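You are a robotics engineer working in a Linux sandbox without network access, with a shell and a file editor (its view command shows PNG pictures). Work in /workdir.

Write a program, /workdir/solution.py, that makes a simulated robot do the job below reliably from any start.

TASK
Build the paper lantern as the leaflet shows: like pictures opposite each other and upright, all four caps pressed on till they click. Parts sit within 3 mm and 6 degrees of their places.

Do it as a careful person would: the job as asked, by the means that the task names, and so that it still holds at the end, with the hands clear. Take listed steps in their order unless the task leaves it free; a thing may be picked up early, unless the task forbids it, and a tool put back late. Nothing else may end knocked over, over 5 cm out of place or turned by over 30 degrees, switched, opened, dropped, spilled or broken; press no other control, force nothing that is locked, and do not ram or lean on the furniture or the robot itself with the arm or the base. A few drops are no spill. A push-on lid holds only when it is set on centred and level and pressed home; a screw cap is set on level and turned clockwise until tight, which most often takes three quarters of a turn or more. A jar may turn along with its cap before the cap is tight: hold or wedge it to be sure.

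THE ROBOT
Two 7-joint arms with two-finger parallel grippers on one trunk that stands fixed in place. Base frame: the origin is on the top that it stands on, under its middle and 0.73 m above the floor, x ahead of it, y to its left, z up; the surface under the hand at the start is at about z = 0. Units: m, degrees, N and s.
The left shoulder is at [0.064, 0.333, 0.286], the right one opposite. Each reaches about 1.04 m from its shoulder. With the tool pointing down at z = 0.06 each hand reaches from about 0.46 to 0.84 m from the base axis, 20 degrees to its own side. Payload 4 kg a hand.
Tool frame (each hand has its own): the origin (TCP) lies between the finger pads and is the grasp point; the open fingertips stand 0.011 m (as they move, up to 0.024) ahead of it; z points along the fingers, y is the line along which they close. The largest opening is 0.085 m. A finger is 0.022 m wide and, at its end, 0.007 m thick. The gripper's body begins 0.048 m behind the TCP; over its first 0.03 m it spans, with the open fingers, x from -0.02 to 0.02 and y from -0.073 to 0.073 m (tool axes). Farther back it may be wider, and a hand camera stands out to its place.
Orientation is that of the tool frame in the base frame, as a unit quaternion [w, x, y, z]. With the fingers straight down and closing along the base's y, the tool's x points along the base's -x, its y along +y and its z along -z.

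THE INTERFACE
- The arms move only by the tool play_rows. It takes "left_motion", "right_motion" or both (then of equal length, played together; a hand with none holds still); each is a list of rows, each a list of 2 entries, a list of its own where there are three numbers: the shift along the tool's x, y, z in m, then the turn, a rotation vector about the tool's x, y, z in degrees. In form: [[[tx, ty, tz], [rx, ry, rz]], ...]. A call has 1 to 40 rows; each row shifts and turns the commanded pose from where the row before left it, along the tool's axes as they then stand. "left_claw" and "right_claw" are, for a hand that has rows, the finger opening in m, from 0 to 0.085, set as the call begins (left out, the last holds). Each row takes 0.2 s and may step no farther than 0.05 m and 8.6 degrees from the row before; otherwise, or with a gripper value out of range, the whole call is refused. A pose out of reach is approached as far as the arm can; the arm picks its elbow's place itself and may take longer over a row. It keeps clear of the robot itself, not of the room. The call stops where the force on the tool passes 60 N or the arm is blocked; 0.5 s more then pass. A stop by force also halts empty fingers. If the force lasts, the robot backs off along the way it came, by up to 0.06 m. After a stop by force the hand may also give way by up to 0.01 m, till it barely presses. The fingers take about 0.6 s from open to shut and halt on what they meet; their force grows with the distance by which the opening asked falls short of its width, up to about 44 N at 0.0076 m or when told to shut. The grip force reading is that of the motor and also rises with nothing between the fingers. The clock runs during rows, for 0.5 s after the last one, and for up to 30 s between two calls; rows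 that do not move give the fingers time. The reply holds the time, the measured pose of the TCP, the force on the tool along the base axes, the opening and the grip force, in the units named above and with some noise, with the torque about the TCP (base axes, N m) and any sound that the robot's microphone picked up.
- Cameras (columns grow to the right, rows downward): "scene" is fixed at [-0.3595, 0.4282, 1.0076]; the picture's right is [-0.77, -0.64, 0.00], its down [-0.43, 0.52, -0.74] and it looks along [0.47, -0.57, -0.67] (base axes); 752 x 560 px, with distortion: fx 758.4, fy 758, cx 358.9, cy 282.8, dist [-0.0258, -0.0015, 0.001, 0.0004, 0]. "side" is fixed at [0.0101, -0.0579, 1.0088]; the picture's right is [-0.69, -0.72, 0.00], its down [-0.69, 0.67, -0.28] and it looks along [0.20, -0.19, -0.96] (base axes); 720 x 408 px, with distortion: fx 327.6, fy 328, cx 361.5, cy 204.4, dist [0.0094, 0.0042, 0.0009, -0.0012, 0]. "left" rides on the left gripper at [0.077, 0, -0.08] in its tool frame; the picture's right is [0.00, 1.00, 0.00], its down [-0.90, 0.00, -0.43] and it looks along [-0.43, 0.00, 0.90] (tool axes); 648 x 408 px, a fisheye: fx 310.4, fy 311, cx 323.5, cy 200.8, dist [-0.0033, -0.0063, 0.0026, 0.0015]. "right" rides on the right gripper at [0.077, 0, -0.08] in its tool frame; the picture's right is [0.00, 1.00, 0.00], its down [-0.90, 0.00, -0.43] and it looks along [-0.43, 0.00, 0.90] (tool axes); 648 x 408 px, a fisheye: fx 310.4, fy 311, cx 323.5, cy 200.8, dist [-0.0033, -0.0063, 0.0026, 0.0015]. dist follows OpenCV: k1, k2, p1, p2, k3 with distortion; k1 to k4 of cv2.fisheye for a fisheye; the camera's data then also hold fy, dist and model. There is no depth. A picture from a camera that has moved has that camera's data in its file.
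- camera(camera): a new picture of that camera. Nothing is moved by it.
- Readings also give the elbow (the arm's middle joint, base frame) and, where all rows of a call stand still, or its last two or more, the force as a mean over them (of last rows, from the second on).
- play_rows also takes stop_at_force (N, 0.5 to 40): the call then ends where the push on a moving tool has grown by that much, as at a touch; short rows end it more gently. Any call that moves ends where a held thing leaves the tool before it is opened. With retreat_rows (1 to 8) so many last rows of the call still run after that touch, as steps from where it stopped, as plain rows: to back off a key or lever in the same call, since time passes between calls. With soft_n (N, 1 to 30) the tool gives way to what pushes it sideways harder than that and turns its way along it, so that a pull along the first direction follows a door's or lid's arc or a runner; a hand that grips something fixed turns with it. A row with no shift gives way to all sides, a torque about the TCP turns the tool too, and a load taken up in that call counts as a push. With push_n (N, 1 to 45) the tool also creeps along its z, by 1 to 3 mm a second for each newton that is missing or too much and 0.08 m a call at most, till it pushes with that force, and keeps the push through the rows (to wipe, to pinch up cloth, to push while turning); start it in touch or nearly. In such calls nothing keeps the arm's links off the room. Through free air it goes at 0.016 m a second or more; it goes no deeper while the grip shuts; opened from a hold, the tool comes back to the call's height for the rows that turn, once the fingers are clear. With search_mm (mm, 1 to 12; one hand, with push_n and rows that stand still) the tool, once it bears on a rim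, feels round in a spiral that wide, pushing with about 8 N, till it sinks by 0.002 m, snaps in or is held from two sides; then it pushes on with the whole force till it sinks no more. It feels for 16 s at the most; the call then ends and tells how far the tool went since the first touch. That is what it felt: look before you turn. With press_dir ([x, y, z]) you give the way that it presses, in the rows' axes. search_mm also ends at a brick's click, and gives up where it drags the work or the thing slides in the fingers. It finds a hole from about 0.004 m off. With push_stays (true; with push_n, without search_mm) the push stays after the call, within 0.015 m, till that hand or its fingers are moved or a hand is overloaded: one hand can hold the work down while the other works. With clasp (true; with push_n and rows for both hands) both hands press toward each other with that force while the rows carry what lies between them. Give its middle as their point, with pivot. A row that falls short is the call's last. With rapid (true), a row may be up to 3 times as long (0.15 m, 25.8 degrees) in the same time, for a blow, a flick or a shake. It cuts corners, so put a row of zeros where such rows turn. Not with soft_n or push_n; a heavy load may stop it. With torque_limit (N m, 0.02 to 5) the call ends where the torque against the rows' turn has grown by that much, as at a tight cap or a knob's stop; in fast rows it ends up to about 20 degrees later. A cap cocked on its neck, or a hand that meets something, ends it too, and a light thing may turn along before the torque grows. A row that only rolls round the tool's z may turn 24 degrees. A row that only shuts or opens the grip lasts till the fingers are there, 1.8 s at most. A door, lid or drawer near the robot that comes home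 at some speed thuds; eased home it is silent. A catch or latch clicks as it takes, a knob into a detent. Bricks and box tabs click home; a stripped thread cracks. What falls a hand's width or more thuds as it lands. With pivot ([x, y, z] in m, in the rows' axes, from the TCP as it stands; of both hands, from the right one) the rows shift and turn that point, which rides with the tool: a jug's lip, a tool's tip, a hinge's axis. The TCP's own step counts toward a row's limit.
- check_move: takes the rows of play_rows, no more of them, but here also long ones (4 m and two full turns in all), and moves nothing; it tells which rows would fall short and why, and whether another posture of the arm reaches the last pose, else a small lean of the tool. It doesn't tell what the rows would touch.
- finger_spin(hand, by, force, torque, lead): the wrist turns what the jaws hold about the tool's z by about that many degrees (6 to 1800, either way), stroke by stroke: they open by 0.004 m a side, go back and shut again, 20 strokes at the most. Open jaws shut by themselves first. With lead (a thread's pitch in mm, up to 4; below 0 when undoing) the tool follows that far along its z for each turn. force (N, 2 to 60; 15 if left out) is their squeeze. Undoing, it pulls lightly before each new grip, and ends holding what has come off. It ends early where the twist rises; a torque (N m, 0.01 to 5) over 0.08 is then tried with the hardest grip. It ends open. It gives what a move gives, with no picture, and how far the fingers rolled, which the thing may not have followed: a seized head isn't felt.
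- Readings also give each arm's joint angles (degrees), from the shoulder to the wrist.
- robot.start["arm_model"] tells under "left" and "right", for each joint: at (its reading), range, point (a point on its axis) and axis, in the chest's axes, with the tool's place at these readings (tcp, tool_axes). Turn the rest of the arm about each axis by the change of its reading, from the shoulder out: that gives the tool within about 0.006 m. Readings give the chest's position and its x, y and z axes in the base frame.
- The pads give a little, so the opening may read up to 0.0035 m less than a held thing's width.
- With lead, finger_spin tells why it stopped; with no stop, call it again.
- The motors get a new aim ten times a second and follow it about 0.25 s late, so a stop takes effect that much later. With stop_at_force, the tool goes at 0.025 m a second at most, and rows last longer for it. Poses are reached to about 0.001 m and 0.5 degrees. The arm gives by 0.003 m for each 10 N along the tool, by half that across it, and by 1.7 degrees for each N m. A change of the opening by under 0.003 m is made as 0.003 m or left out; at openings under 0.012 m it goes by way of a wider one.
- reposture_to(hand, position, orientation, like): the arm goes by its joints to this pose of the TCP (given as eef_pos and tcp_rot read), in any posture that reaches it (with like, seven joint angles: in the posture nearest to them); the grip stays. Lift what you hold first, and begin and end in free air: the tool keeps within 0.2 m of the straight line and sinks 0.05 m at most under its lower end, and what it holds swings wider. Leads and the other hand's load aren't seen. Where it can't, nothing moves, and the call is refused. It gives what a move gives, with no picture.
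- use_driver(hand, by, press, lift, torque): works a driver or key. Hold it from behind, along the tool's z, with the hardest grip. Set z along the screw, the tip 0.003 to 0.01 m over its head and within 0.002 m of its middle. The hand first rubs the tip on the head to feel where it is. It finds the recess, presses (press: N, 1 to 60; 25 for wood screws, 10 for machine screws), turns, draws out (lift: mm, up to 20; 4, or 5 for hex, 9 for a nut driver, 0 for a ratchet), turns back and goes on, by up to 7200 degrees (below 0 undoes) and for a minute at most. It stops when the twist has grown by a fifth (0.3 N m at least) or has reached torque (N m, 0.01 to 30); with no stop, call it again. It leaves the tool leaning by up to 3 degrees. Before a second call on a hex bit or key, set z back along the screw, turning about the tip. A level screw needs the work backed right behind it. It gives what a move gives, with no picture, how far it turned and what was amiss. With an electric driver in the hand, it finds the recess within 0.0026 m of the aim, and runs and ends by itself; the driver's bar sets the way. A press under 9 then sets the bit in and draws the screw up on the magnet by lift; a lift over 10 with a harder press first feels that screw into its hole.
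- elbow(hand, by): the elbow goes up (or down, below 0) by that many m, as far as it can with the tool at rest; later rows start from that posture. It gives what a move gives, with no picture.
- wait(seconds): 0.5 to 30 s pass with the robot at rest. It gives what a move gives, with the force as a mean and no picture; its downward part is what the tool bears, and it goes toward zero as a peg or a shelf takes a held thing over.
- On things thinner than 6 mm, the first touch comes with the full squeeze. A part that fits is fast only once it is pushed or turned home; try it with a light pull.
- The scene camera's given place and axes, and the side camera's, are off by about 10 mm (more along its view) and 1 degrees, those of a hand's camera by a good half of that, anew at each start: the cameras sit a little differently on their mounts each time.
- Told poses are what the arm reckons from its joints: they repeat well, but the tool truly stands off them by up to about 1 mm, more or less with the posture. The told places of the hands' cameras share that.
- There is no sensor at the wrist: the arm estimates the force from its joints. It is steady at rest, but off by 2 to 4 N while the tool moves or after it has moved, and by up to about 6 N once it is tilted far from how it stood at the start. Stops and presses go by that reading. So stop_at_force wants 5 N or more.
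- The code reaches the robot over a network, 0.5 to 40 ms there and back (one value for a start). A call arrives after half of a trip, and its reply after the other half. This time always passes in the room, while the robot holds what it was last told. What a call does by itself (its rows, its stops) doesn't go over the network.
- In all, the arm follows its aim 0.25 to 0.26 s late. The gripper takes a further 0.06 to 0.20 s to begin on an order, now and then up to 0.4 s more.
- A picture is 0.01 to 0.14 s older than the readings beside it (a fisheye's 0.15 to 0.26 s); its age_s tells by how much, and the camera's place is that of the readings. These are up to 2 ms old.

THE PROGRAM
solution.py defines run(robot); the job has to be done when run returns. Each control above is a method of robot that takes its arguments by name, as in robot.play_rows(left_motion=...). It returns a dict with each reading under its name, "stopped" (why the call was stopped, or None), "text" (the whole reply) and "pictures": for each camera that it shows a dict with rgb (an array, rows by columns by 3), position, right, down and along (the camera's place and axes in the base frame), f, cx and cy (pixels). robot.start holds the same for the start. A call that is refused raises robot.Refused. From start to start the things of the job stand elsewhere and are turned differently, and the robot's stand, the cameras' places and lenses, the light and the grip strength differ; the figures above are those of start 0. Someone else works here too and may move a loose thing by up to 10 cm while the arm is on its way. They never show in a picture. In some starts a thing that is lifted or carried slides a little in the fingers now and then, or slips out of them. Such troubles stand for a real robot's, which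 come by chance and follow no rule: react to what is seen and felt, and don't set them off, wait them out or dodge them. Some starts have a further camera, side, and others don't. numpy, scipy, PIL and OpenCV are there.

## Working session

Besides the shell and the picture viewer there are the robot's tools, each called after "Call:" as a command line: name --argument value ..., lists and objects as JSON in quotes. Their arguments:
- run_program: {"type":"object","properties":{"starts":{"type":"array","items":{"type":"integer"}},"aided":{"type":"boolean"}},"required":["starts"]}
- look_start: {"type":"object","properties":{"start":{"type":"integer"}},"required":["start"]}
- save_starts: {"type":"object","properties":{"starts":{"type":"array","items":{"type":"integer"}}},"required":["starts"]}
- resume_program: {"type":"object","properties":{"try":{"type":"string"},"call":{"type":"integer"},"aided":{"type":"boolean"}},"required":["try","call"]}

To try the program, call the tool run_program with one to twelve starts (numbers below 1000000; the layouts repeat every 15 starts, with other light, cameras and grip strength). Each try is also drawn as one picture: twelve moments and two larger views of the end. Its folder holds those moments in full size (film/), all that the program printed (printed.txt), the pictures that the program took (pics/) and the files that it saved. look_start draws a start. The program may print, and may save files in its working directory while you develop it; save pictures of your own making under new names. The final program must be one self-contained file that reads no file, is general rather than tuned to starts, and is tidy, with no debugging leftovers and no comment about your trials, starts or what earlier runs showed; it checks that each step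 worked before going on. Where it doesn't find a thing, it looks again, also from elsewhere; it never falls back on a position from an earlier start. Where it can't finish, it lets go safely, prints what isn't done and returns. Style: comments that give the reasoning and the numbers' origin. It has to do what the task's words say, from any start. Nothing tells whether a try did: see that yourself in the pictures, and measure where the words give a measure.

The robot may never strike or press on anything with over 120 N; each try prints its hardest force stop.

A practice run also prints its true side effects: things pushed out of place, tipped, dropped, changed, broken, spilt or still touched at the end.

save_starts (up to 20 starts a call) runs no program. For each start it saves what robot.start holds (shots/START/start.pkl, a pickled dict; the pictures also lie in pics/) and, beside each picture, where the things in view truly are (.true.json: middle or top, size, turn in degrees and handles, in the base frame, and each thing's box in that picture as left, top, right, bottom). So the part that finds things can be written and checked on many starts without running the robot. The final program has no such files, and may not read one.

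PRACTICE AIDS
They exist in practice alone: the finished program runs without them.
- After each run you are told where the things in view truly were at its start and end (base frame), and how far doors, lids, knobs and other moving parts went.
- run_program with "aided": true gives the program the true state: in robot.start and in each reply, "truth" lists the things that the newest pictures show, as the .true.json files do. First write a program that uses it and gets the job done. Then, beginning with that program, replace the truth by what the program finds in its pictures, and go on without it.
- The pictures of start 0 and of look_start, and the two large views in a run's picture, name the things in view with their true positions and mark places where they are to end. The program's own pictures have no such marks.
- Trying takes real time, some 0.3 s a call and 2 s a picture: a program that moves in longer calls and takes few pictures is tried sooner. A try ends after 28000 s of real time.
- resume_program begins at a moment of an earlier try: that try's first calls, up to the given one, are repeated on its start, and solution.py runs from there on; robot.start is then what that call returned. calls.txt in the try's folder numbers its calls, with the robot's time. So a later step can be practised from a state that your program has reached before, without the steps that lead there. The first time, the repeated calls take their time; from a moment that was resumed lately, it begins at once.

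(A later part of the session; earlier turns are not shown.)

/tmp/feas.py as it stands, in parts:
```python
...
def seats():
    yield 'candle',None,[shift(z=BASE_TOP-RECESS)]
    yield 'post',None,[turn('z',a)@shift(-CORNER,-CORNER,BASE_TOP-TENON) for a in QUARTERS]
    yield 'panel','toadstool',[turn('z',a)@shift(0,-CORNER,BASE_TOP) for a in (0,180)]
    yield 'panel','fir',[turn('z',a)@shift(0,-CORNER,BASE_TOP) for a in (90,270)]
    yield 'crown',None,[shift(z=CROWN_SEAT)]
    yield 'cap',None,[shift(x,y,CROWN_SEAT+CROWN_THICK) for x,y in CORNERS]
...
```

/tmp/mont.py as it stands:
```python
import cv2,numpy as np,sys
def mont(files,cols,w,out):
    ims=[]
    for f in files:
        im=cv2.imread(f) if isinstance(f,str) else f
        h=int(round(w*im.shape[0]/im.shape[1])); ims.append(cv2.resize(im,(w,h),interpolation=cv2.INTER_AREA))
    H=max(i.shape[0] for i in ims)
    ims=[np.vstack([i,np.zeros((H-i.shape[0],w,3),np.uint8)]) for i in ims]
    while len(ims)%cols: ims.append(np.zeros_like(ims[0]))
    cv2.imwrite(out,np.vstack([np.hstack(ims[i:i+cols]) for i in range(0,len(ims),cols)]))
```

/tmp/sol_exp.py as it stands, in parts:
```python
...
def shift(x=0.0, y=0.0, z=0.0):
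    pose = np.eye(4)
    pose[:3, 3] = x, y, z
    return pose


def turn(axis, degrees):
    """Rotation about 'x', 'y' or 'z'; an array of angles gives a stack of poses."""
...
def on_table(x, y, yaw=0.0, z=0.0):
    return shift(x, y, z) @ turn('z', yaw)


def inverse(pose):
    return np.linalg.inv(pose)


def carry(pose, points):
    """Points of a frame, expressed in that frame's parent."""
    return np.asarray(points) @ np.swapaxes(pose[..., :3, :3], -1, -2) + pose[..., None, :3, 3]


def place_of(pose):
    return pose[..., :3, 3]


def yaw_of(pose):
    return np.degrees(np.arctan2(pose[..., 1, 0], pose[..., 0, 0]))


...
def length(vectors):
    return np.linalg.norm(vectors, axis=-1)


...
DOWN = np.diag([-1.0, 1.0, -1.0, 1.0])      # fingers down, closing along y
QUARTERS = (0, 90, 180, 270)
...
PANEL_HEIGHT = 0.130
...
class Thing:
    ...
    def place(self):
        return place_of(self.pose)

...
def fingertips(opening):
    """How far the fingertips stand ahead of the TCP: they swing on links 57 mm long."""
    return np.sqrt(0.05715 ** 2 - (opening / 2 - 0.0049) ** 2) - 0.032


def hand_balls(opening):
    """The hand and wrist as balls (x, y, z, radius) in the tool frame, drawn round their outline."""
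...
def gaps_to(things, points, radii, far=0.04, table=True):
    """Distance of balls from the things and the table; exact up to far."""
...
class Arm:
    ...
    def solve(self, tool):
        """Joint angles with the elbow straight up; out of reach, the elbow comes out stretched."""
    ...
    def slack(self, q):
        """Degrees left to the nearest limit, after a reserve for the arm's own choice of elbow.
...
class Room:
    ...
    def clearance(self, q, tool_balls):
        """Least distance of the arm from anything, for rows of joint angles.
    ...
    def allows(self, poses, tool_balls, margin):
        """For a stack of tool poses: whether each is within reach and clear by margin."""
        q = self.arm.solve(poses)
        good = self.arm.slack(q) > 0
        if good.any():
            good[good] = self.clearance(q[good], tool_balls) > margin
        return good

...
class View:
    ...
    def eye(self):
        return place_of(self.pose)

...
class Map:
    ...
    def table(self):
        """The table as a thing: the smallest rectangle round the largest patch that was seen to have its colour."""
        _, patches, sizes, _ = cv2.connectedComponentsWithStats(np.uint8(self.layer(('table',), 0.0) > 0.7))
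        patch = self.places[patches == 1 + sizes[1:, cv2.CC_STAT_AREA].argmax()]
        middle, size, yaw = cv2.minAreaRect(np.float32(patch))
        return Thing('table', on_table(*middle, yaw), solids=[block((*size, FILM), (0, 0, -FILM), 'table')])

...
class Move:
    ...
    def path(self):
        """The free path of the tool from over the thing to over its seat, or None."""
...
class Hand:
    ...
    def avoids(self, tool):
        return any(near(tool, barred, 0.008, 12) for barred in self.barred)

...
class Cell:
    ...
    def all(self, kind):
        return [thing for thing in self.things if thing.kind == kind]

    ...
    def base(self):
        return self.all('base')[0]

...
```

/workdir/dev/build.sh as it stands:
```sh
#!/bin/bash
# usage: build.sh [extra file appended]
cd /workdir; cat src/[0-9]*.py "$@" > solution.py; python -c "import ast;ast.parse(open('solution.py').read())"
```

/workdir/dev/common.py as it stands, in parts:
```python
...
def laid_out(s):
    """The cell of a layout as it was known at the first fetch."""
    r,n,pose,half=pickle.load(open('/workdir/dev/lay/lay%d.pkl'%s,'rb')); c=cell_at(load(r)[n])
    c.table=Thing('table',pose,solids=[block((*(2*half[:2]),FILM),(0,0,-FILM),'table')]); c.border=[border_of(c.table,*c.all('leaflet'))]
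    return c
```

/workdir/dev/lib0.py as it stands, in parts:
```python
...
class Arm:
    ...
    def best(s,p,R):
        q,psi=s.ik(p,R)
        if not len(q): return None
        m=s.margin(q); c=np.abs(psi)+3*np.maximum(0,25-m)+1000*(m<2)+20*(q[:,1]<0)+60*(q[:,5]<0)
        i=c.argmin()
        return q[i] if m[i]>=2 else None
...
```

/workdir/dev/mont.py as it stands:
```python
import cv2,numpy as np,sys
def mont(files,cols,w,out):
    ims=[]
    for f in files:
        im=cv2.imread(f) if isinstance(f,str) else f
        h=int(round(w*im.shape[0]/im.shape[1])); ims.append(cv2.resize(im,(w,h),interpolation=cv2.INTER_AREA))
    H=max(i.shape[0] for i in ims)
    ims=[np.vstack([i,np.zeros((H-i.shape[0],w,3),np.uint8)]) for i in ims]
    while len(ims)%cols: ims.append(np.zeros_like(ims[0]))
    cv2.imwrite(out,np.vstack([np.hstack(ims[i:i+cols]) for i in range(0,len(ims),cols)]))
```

```bash
cd /workdir && cp -r src dev/src_v2 && cat > src/45_panel.py <<'E'


# ------------------------------------------------------------------------ a panel that has fallen

# Lying flat, a panel is wider than the jaws. So one hand's shut fingers back its foot, while the other presses
# the end of a pad on its top edge and raises it like a strut. Past upright it tips onto the second finger.
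# These poses are given from the middle of its foot, with x pointing away from its top and z up.
SPAN = 0.055            # between the two fingers; the second then reaches farthest in under the top edge
ALONE = 66              # from this tilt on the table's friction holds the foot, and the backing hand leaves
TIPPED, CAUGHT = 96, 122        # the tilts at which the panel is let go, and at which it is caught
RAISERS = list(itertools.product((0, 15, -15, 30, -30, 45, -45), (1, -1)))      # sideways lean, side of the camera
BACKERS = (45, -45, 35, -35, 60, -60)       # sideways lean, which takes this hand's body out of the other's way
FORK = 0.07             # opening of the fingers that push a panel along by one edge
TURNING = 0.15          # tighter round a bend than this, one of them would leave the edge


def tilted(tilts):
    """The pose of a panel that is raised by so many degrees."""
    return turn('y', np.subtract(tilts, 90)) @ shift(0.0027) @ turn('z', 90)


def raising(lean, side, tilts):
    """The raising tool at these tilts. It leans back to keep the second finger over the panel, at last forward."""
    tools = turn('y', np.interp(tilts, (ALONE, TIPPED), (-10, CAUGHT - 90))) @ turn('z', 90 * side) @ DOWN
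    tools = tools @ turn('y', lean)
    tools[..., :3, 3] = place_of(tilted(tilts) @ shift(z=PANEL_HEIGHT))
    return tools @ shift(0.011 * np.sign(lean), -side * SPAN / 2, -fingertips(SPAN))


def backing(lean):
    """The backing tool, the sharp side of its fingers toward the foot and its camera away from it."""
    return (shift(0.005, 0, 0.002) @ turn('y', -2) @ turn('z', 180) @ DOWN @ turn('x', lean)
            @ shift(0.011, -0.005 * np.sign(lean), -fingertips(0)))


BEFORE_RAISING, BEFORE_BACKING = shift(-0.02, 0, 0.1), shift(0.03, 0, 0.1)
RAISING_WAYS = np.array([[BEFORE_RAISING @ raising(*way, 0), shift(-0.006, 0, 0.003) @ raising(*way, 0),
                          *raising(*way, [22, 44, ALONE + 4, 80, 88, TIPPED + 5]),
                          raising(*way, TIPPED + 5) @ shift(z=0.02)] for way in RAISERS])
BACKING_WAYS = np.array([[BEFORE_BACKING @ backing(lean), shift(z=0.003) @ backing(lean)] for lean in BACKERS])
RISING_PANEL = carry(tilted([3, 30, 60, 90, CAUGHT]), Thing('panel', np.eye(4)).skin(0.025)).reshape(-1, 3)


def lying(panel):
    """The frame of a panel's foot, were it flat on the table."""
    x, y, _ = -panel.pose[:3, 2]
    return on_table(*panel.middle[:2], np.degrees(np.arctan2(y, x))) @ shift(PANEL_HEIGHT / 2)


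def ways_to_raise(hands, rooms, foot, margin):
    """Yields the raising hand, its lean and side, and the other hand's lean; the most upright hands first."""
    def able(room, ways, opening):
        q = room.arm.solve(foot @ ways)
        good = (room.arm.slack(q) > 400 * margin).all(1) & (np.abs(np.diff(q[..., 6])) < 90).all(1)
        if good.any():      # the margin is kept from things, not from the table
            balls = hand_balls(opening)
            near_by = gaps_to(room.things, carry(foot @ ways[good], balls[:, :3]), balls[:, 3], table=False)
            good[good] = (near_by.min(-1) > margin).all(1) & (room.clearance(q[good], balls) > 0).all(1)
        return [(n, *room.arm.balls(q[n], hand_balls(opening))) for n in np.flatnonzero(good)]

    if gaps_to(rooms[0].things, carry(foot, RISING_PANEL), 0, table=False).min() > margin:
        for (hand, room), (_, other_room) in itertools.permutations(zip(hands, rooms)):
            backers = able(other_room, BACKING_WAYS, 0)
            for (n, own, radii), (m, other, sizes) in itertools.product(
                    backers and able(room, RAISING_WAYS, SPAN), backers):
                if (length(own[:5, :, None] - other[1]) - radii[:, None] - sizes).min() > 0:
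                    yield hand, RAISERS[n], BACKERS[m]


class Slide:
    """A push on one edge of a lying panel, straight or round a bend; motions are in the frame of its foot."""

    def __init__(self, heading, distance, bend):
        middle = shift(-PANEL_HEIGHT / 2) @ turn('z', heading)
        self.edge, self.distance = middle @ shift(-0.052 if heading % 180 else -PANEL_HEIGHT / 2), distance
        along = np.linspace(0, distance, round(distance / 0.02) + 1)
        radius = bend * TURNING
        steps = (shift(y=radius) @ turn('z', np.degrees(along / radius)) @ shift(y=-radius) if bend
                 else np.array([shift(x) for x in along]))
        self.motion = middle @ steps @ inverse(middle)

    def ways(self, hand, room, foot, height):
        """Stacks of tool poses in which a hand comes down behind the edge, pushes it and rises."""
        tools = (self.edge @ turn('y', (0, 20, 40))[:, None] @ shift(-0.011, 0, 0) @ turn('z', (180, 0)) @ DOWN
                 @ shift(z=-fingertips(FORK))).reshape(-1, 1, 4, 4)
        before, after = (self.edge @ shift(-0.006, 0, up) @ inverse(self.edge) for up in (0, 0.06))
        ways = shift(z=height) @ foot @ np.array([after, before, *self.motion, self.motion[-1] @ after]) @ tools
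        rolls = room.arm.solve(ways)[..., 6]
        ways = ways[(np.abs(np.diff(rolls)) < 90).all(1)]
        return [way for way in ways[room.allows(ways, hand_balls(FORK), 0.001).all(1)] if not hand.avoids(way[1])]


SLIDES = [Slide(*how) for how in itertools.product(QUARTERS, (0.04, 0.08, 0.16), (0, 1, -1))]


def next_slide(hands, panel, table):
    """The first of the fewest pushes that bring a panel to where it can be raised: its hand and ways, or None.

    What the panel lies on is not in its way, but it is not pushed any farther up on that.
    """
    rooms, start = [hand.room([panel], planning=True) for hand in hands], lying(panel)
    body = np.array([(x, y, 0.003) for x in np.linspace(-PANEL_HEIGHT, 0, 9) for y in np.linspace(-0.052, 0.052, 8)])
    props = [thing for thing in rooms[0].things if gaps_to([thing], carry(start, body), 0, table=False).min() < -0.0025]
    others = [thing for thing in rooms[0].things if thing not in props]
    queue, seen, order = [(0, 0, start, None, None)], set(), itertools.count(1)
    while queue and len(seen) < 2500:
        cost, _, foot, slide, first = heapq.heappop(queue)
        there = foot if slide is None else foot @ slide.motion[-1]
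        middle = carry(there, body).mean(0)
        key = (*np.round(middle[:2] / 0.03), round(yaw_of(there) / 20) % 18)
        if key in seen or (np.abs(carry(inverse(table.pose), [middle])[0]) > table.solids[0].half - 0.06)[:2].any():
            continue
        if slide is not None:
            swept = carry(foot @ slide.motion, body)
            gaps, borne = gaps_to(others, swept, 0, table=False).min(1), (gaps_to(props, swept, 0, table=False) < 0).sum(1)
            if gaps.min() < min(gaps[0], 0.008) - 0.002 or borne.max() > borne[0] + 1:
                continue
            height = 0.002 if first else max(0.002, edge_height(panel, foot @ slide.edge) + 0.001)
            ways = ((hand, slide.ways(hand, room, foot, height)) for hand, room in zip(hands, rooms))
            if (push := next((pair for pair in ways if pair[1]), None)) is None:
                continue
            first = first or push
            if any(ways_to_raise(hands, rooms, there, 0.008)):
                return first, cost, len(seen)
        seen.add(key)
        for slide in SLIDES:
            heapq.heappush(queue, (cost + 0.1 + slide.distance, next(order), there, slide, first))
    return None


def edge_height(panel, edge):
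    """How high the underside of a propped panel is over the lower of the two places where fingers meet an edge."""
    normal = panel.pose[:3, 1]
    points = carry(edge, [(0, y, 0) for y in (-FORK / 2, FORK / 2)])
    return ((panel.place - points) @ normal / normal[2]).min() - 0.0027
E
dev/build.sh && cat > dev/bench_slide.py <<'E'
import sys; sys.path.insert(0,'dev')
from common import *
def stage(s,k):
    c=laid_out(s); b=c.base
    for kind in('candle','post'):
        for t,seat in zip(c.all(kind),b.seats[kind]): t.pose,t.seat=seat.pose,seat
    P=c.all('panel')
    for t,n in zip(P[:k],(0,2,1)): t.seat=b.seats['panel'][n]; t.pose=t.seat.pose
    return c,P[k]
def fall(c,p,rng):
    a,b=p.place.copy(),c.base.place
    others=[t for t in c.things if t is not p]
    while True:
        xy=(a+(b-a)*rng.uniform(0.1,0.9))[:2]+rng.normal(0,0.07,2)
        G=on_table(*xy,rng.uniform(0,360))@shift(0.065); best=None
        skin=p.skin(0.01)
        # rest on one edge, tilted just enough to clear what is under it
        for h in QUARTERS:
            mid=shift(-0.065)@turn('z',h); e=mid@shift(-0.052 if h%180 else -0.065)
            face=np.array([(x,-0.0027,z) for x in np.linspace(-.052,.052,12) for z in np.linspace(0,.13,14)]); face=np.r_[face,face*(1,-1,1)]
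            for t in range(0,26):
                pose=G@e@turn('y',-t)@inverse(e)@tilted(0)
                if gaps_to(others,carry(pose,face),0,table=False).min()>0:
                    if best is None or t<best[0]: best=(t,pose)
                    break
        if best is None: continue
        p.pose,p.seat,p.strayed=best[1],None,True
        pts=carry(p.pose,face); pts=pts[np.argsort(gaps_to(others,pts,0,table=False))[0]]
        B=np.vstack([np.c_[np.linspace(h.arm.foot,h.arm.shoulder,9),np.full(9,0.06)] for h in c.hands]+[[[0,0,0,0.06]]])
        if (length(carry(p.pose,face)[:,None]-B[:,:3])-B[:,3]).min()>0: return best[0]
if __name__=='__main__':
    rng=np.random.default_rng(int(sys.argv[1])); res=[]
    for s in range(15):
        row=[]
        for n in range(int(sys.argv[2])):
            c,p=stage(s,n%4); t=fall(c,p,rng); t0=time.time()
            rooms=[h.room([p],planning=True) for h in c.hands]
            if t==0 and any(ways_to_raise(c.hands,rooms,lying(p),0.002)): r='here'
            else:
                x=next_slide(c.hands,p,c.table); r='NONE' if x is None else '%.2f/%d'%x[1:]
            res.append(r); row.append('t%d %s %.0fs'%(t,r,time.time()-t0))
        print(s,' | '.join(row),flush=True)
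    print('here',res.count('here'),'none',res.count('NONE'),'of',len(res))
E
OPENBLAS_NUM_THREADS=1 timeout 570 python dev/bench_slide.py 0 4
```

```text
0 t3 0.26/16 1s | t20 0.26/6 0s | t15 NONE 0s | t13 NONE 0s
1 t20 NONE 0s | t0 NONE 0s | t17 NONE 0s | t4 NONE 0s
2 t9 NONE 0s | t16 NONE 0s | t20 0.26/7 0s | t0 here 0s
3 t0 0.74/187 6s | t11 NONE 0s | t16 NONE 0s | t21 NONE 0s
4 t19 NONE 0s | t0 NONE 13s | t12 NONE 6s | t21 0.50/96 5s
5 t15 0.18/4 0s | t24 NONE 0s | t10 NONE 414s | t12 NONE 0s
```

```bash
cd /workdir && ls src dev && wc -l src/*.py && cat src/45_panel.py
```

```text
dev:
__pycache__
bench_find.py
bench_land.py
bench_slide.py
bf.sh
bl.sh
build.sh
cam0.py
common.py
drop.py
ed.py
exp10.py
exp11.py
exp12.py
exp2.py
exp3.py
exp4.py
exp5.py
exp6.py
exp7.py
exp8.py
exp9.py
exp_full_aided.py
exp_panel.py
extra_truth
falls.pkl
falls.py
feas.py
judge.py
lay
layouts.py
lib0.py
mont.py
raise0.py
raise1.py
resume.py
slides.py
solution_ctx_start.py
solution_run048.py
src_v1
src_v2
trace.py

src:
10_things.py
20_arms.py
30_vision.py
40_plans.py
45_panel.py
50_hands.py
60_cell.py
70_job.py
   287 src/10_things.py
   247 src/20_arms.py
   464 src/30_vision.py
   239 src/40_plans.py
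   135 src/45_panel.py
   275 src/50_hands.py
   447 src/60_cell.py
   388 src/70_job.py
  2482 total


# ------------------------------------------------------------------------ a panel that has fallen

# Lying flat, a panel is wider than the jaws. So one hand's shut fingers back its foot, while the other presses
# the end of a pad on its top edge and raises it like a strut. Past upright it tips onto the second finger.
# These poses are given from the middle of its foot, with x pointing away from its top and z up.
SPAN = 0.055            # between the two fingers; the second then reaches farthest in under the top edge
ALONE = 66              # from this tilt on the table's friction holds the foot, and the backing hand leaves
TIPPED, CAUGHT = 96, 122        # the tilts at which the panel is let go, and at which it is caught
RAISERS = list(itertools.product((0, 15, -15, 30, -30, 45, -45), (1, -1)))      # sideways lean, side of the camera
BACKERS = (45, -45, 35, -35, 60, -60)       # sideways lean, which takes this hand's body out of the other's way
FORK = 0.07             # opening of the fingers that push a panel along by one edge
TURNING = 0.15          # tighter round a bend than this, one of them would leave the edge


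def tilted(tilts):
    """The pose of a panel that is raised by so many degrees."""
    return turn('y', np.subtract(tilts, 90)) @ shift(0.0027) @ turn('z', 90)


def raising(lean, side, tilts):
    """The raising tool at these tilts. It leans back to keep the second finger over the panel, at last forward."""
    tools = turn('y', np.interp(tilts, (ALONE, TIPPED), (-10, CAUGHT - 90))) @ turn('z', 90 * side) @ DOWN
    tools = tools @ turn('y', lean)
    tools[..., :3, 3] = place_of(tilted(tilts) @ shift(z=PANEL_HEIGHT))
    return tools @ shift(0.011 * np.sign(lean), -side * SPAN / 2, -fingertips(SPAN))


def backing(lean):
    """The backing tool, the sharp side of its fingers toward the foot and its camera away from it."""
    return (shift(0.005, 0, 0.002) @ turn('y', -2) @ turn('z', 180) @ DOWN @ turn('x', lean)
            @ shift(0.011, -0.005 * np.sign(lean), -fingertips(0)))


BEFORE_RAISING, BEFORE_BACKING = shift(-0.02, 0, 0.1), shift(0.03, 0, 0.1)
RAISING_WAYS = np.array([[BEFORE_RAISING @ raising(*way, 0), shift(-0.006, 0, 0.003) @ raising(*way, 0),
                          *raising(*way, [22, 44, ALONE + 4, 80, 88, TIPPED + 5]),
                          raising(*way, TIPPED + 5) @ shift(z=0.02)] for way in RAISERS])
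BACKING_WAYS = np.array([[BEFORE_BACKING @ backing(lean), shift(z=0.003) @ backing(lean)] for lean in BACKERS])
RISING_PANEL = carry(tilted([3, 30, 60, 90, CAUGHT]), Thing('panel', np.eye(4)).skin(0.025)).reshape(-1, 3)


def lying(panel):
    """The frame of a panel's foot, were it flat on the table."""
    x, y, _ = -panel.pose[:3, 2]
    return on_table(*panel.middle[:2], np.degrees(np.arctan2(y, x))) @ shift(PANEL_HEIGHT / 2)


def ways_to_raise(hands, rooms, foot, margin):
    """Yields the raising hand, its lean and side, and the other hand's lean; the most upright hands first."""
    def able(room, ways, opening):
        q = room.arm.solve(foot @ ways)
        good = (room.arm.slack(q) > 400 * margin).all(1) & (np.abs(np.diff(q[..., 6])) < 90).all(1)
        if good.any():      # the margin is kept from things, not from the table
            balls = hand_balls(opening)
            near_by = gaps_to(room.things, carry(foot @ ways[good], balls[:, :3]), balls[:, 3], table=False)
            good[good] = (near_by.min(-1) > margin).all(1) & (room.clearance(q[good], balls) > 0).all(1)
        return [(n, *room.arm.balls(q[n], hand_balls(opening))) for n in np.flatnonzero(good)]

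    if gaps_to(rooms[0].things, carry(foot, RISING_PANEL), 0, table=False).min() > margin:
        for (hand, room), (_, other_room) in itertools.permutations(zip(hands, rooms)):
            backers = able(other_room, BACKING_WAYS, 0)
            for (n, own, radii), (m, other, sizes) in itertools.product(
                    backers and able(room, RAISING_WAYS, SPAN), backers):
                if (length(own[:5, :, None] - other[1]) - radii[:, None] - sizes).min() > 0:
                    yield hand, RAISERS[n], BACKERS[m]


class Slide:
    """A push on one edge of a lying panel, straight or round a bend; motions are in the frame of its foot."""

    def __init__(self, heading, distance, bend):
        middle = shift(-PANEL_HEIGHT / 2) @ turn('z', heading)
        self.edge, self.distance = middle @ shift(-0.052 if heading % 180 else -PANEL_HEIGHT / 2), distance
        along = np.linspace(0, distance, round(distance / 0.02) + 1)
        radius = bend * TURNING
        steps = (shift(y=radius) @ turn('z', np.degrees(along / radius)) @ shift(y=-radius) if bend
                 else np.array([shift(x) for x in along]))
        self.motion = middle @ steps @ inverse(middle)

    def ways(self, hand, room, foot, height):
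        """Stacks of tool poses in which a hand comes down behind the edge, pushes it and rises."""
        tools = (self.edge @ turn('y', (0, 20, 40))[:, None] @ shift(-0.011, 0, 0) @ turn('z', (180, 0)) @ DOWN
                 @ shift(z=-fingertips(FORK))).reshape(-1, 1, 4, 4)
        before, after = (self.edge @ shift(-0.006, 0, up) @ inverse(self.edge) for up in (0, 0.06))
        ways = shift(z=height) @ foot @ np.array([after, before, *self.motion, self.motion[-1] @ after]) @ tools
        rolls = room.arm.solve(ways)[..., 6]
        ways = ways[(np.abs(np.diff(rolls)) < 90).all(1)]
        return [way for way in ways[room.allows(ways, hand_balls(FORK), 0.001).all(1)] if not hand.avoids(way[1])]


SLIDES = [Slide(*how) for how in itertools.product(QUARTERS, (0.04, 0.08, 0.16), (0, 1, -1))]


def next_slide(hands, panel, table):
    """The first of the fewest pushes that bring a panel to where it can be raised: its hand and ways, or None.

    What the panel lies on is not in its way, but it is not pushed any farther up on that.
    """
    rooms, start = [hand.room([panel], planning=True) for hand in hands], lying(panel)
    body = np.array([(x, y, 0.003) for x in np.linspace(-PANEL_HEIGHT, 0, 9) for y in np.linspace(-0.052, 0.052, 8)])
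    props = [thing for thing in rooms[0].things if gaps_to([thing], carry(start, body), 0, table=False).min() < -0.0025]
    others = [thing for thing in rooms[0].things if thing not in props]
    queue, seen, order = [(0, 0, start, None, None)], set(), itertools.count(1)
    while queue and len(seen) < 2500:
        cost, _, foot, slide, first = heapq.heappop(queue)
        there = foot if slide is None else foot @ slide.motion[-1]
        middle = carry(there, body).mean(0)
        key = (*np.round(middle[:2] / 0.03), round(yaw_of(there) / 20) % 18)
        if key in seen or (np.abs(carry(inverse(table.pose), [middle])[0]) > table.solids[0].half - 0.06)[:2].any():
            continue
        if slide is not None:
            swept = carry(foot @ slide.motion, body)
            gaps, borne = gaps_to(others, swept, 0, table=False).min(1), (gaps_to(props, swept, 0, table=False) < 0).sum(1)
            if gaps.min() < min(gaps[0], 0.008) - 0.002 or borne.max() > borne[0] + 1:
                continue
            height = 0.002 if first else max(0.002, edge_height(panel, foot @ slide.edge) + 0.001)
            ways = ((hand, slide.ways(hand, room, foot, height)) for hand, room in zip(hands, rooms))
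            if (push := next((pair for pair in ways if pair[1]), None)) is None:
                continue
            first = first or push
            if any(ways_to_raise(hands, rooms, there, 0.008)):
                return first, cost, len(seen)
        seen.add(key)
        for slide in SLIDES:
            heapq.heappush(queue, (cost + 0.1 + slide.distance, next(order), there, slide, first))
    return None


def edge_height(panel, edge):
    """How high the underside of a propped panel is over the lower of the two places where fingers meet an edge."""
    normal = panel.pose[:3, 1]
    points = carry(edge, [(0, y, 0) for y in (-FORK / 2, FORK / 2)])
    return ((panel.place - points) @ normal / normal[2]).min() - 0.0027
```

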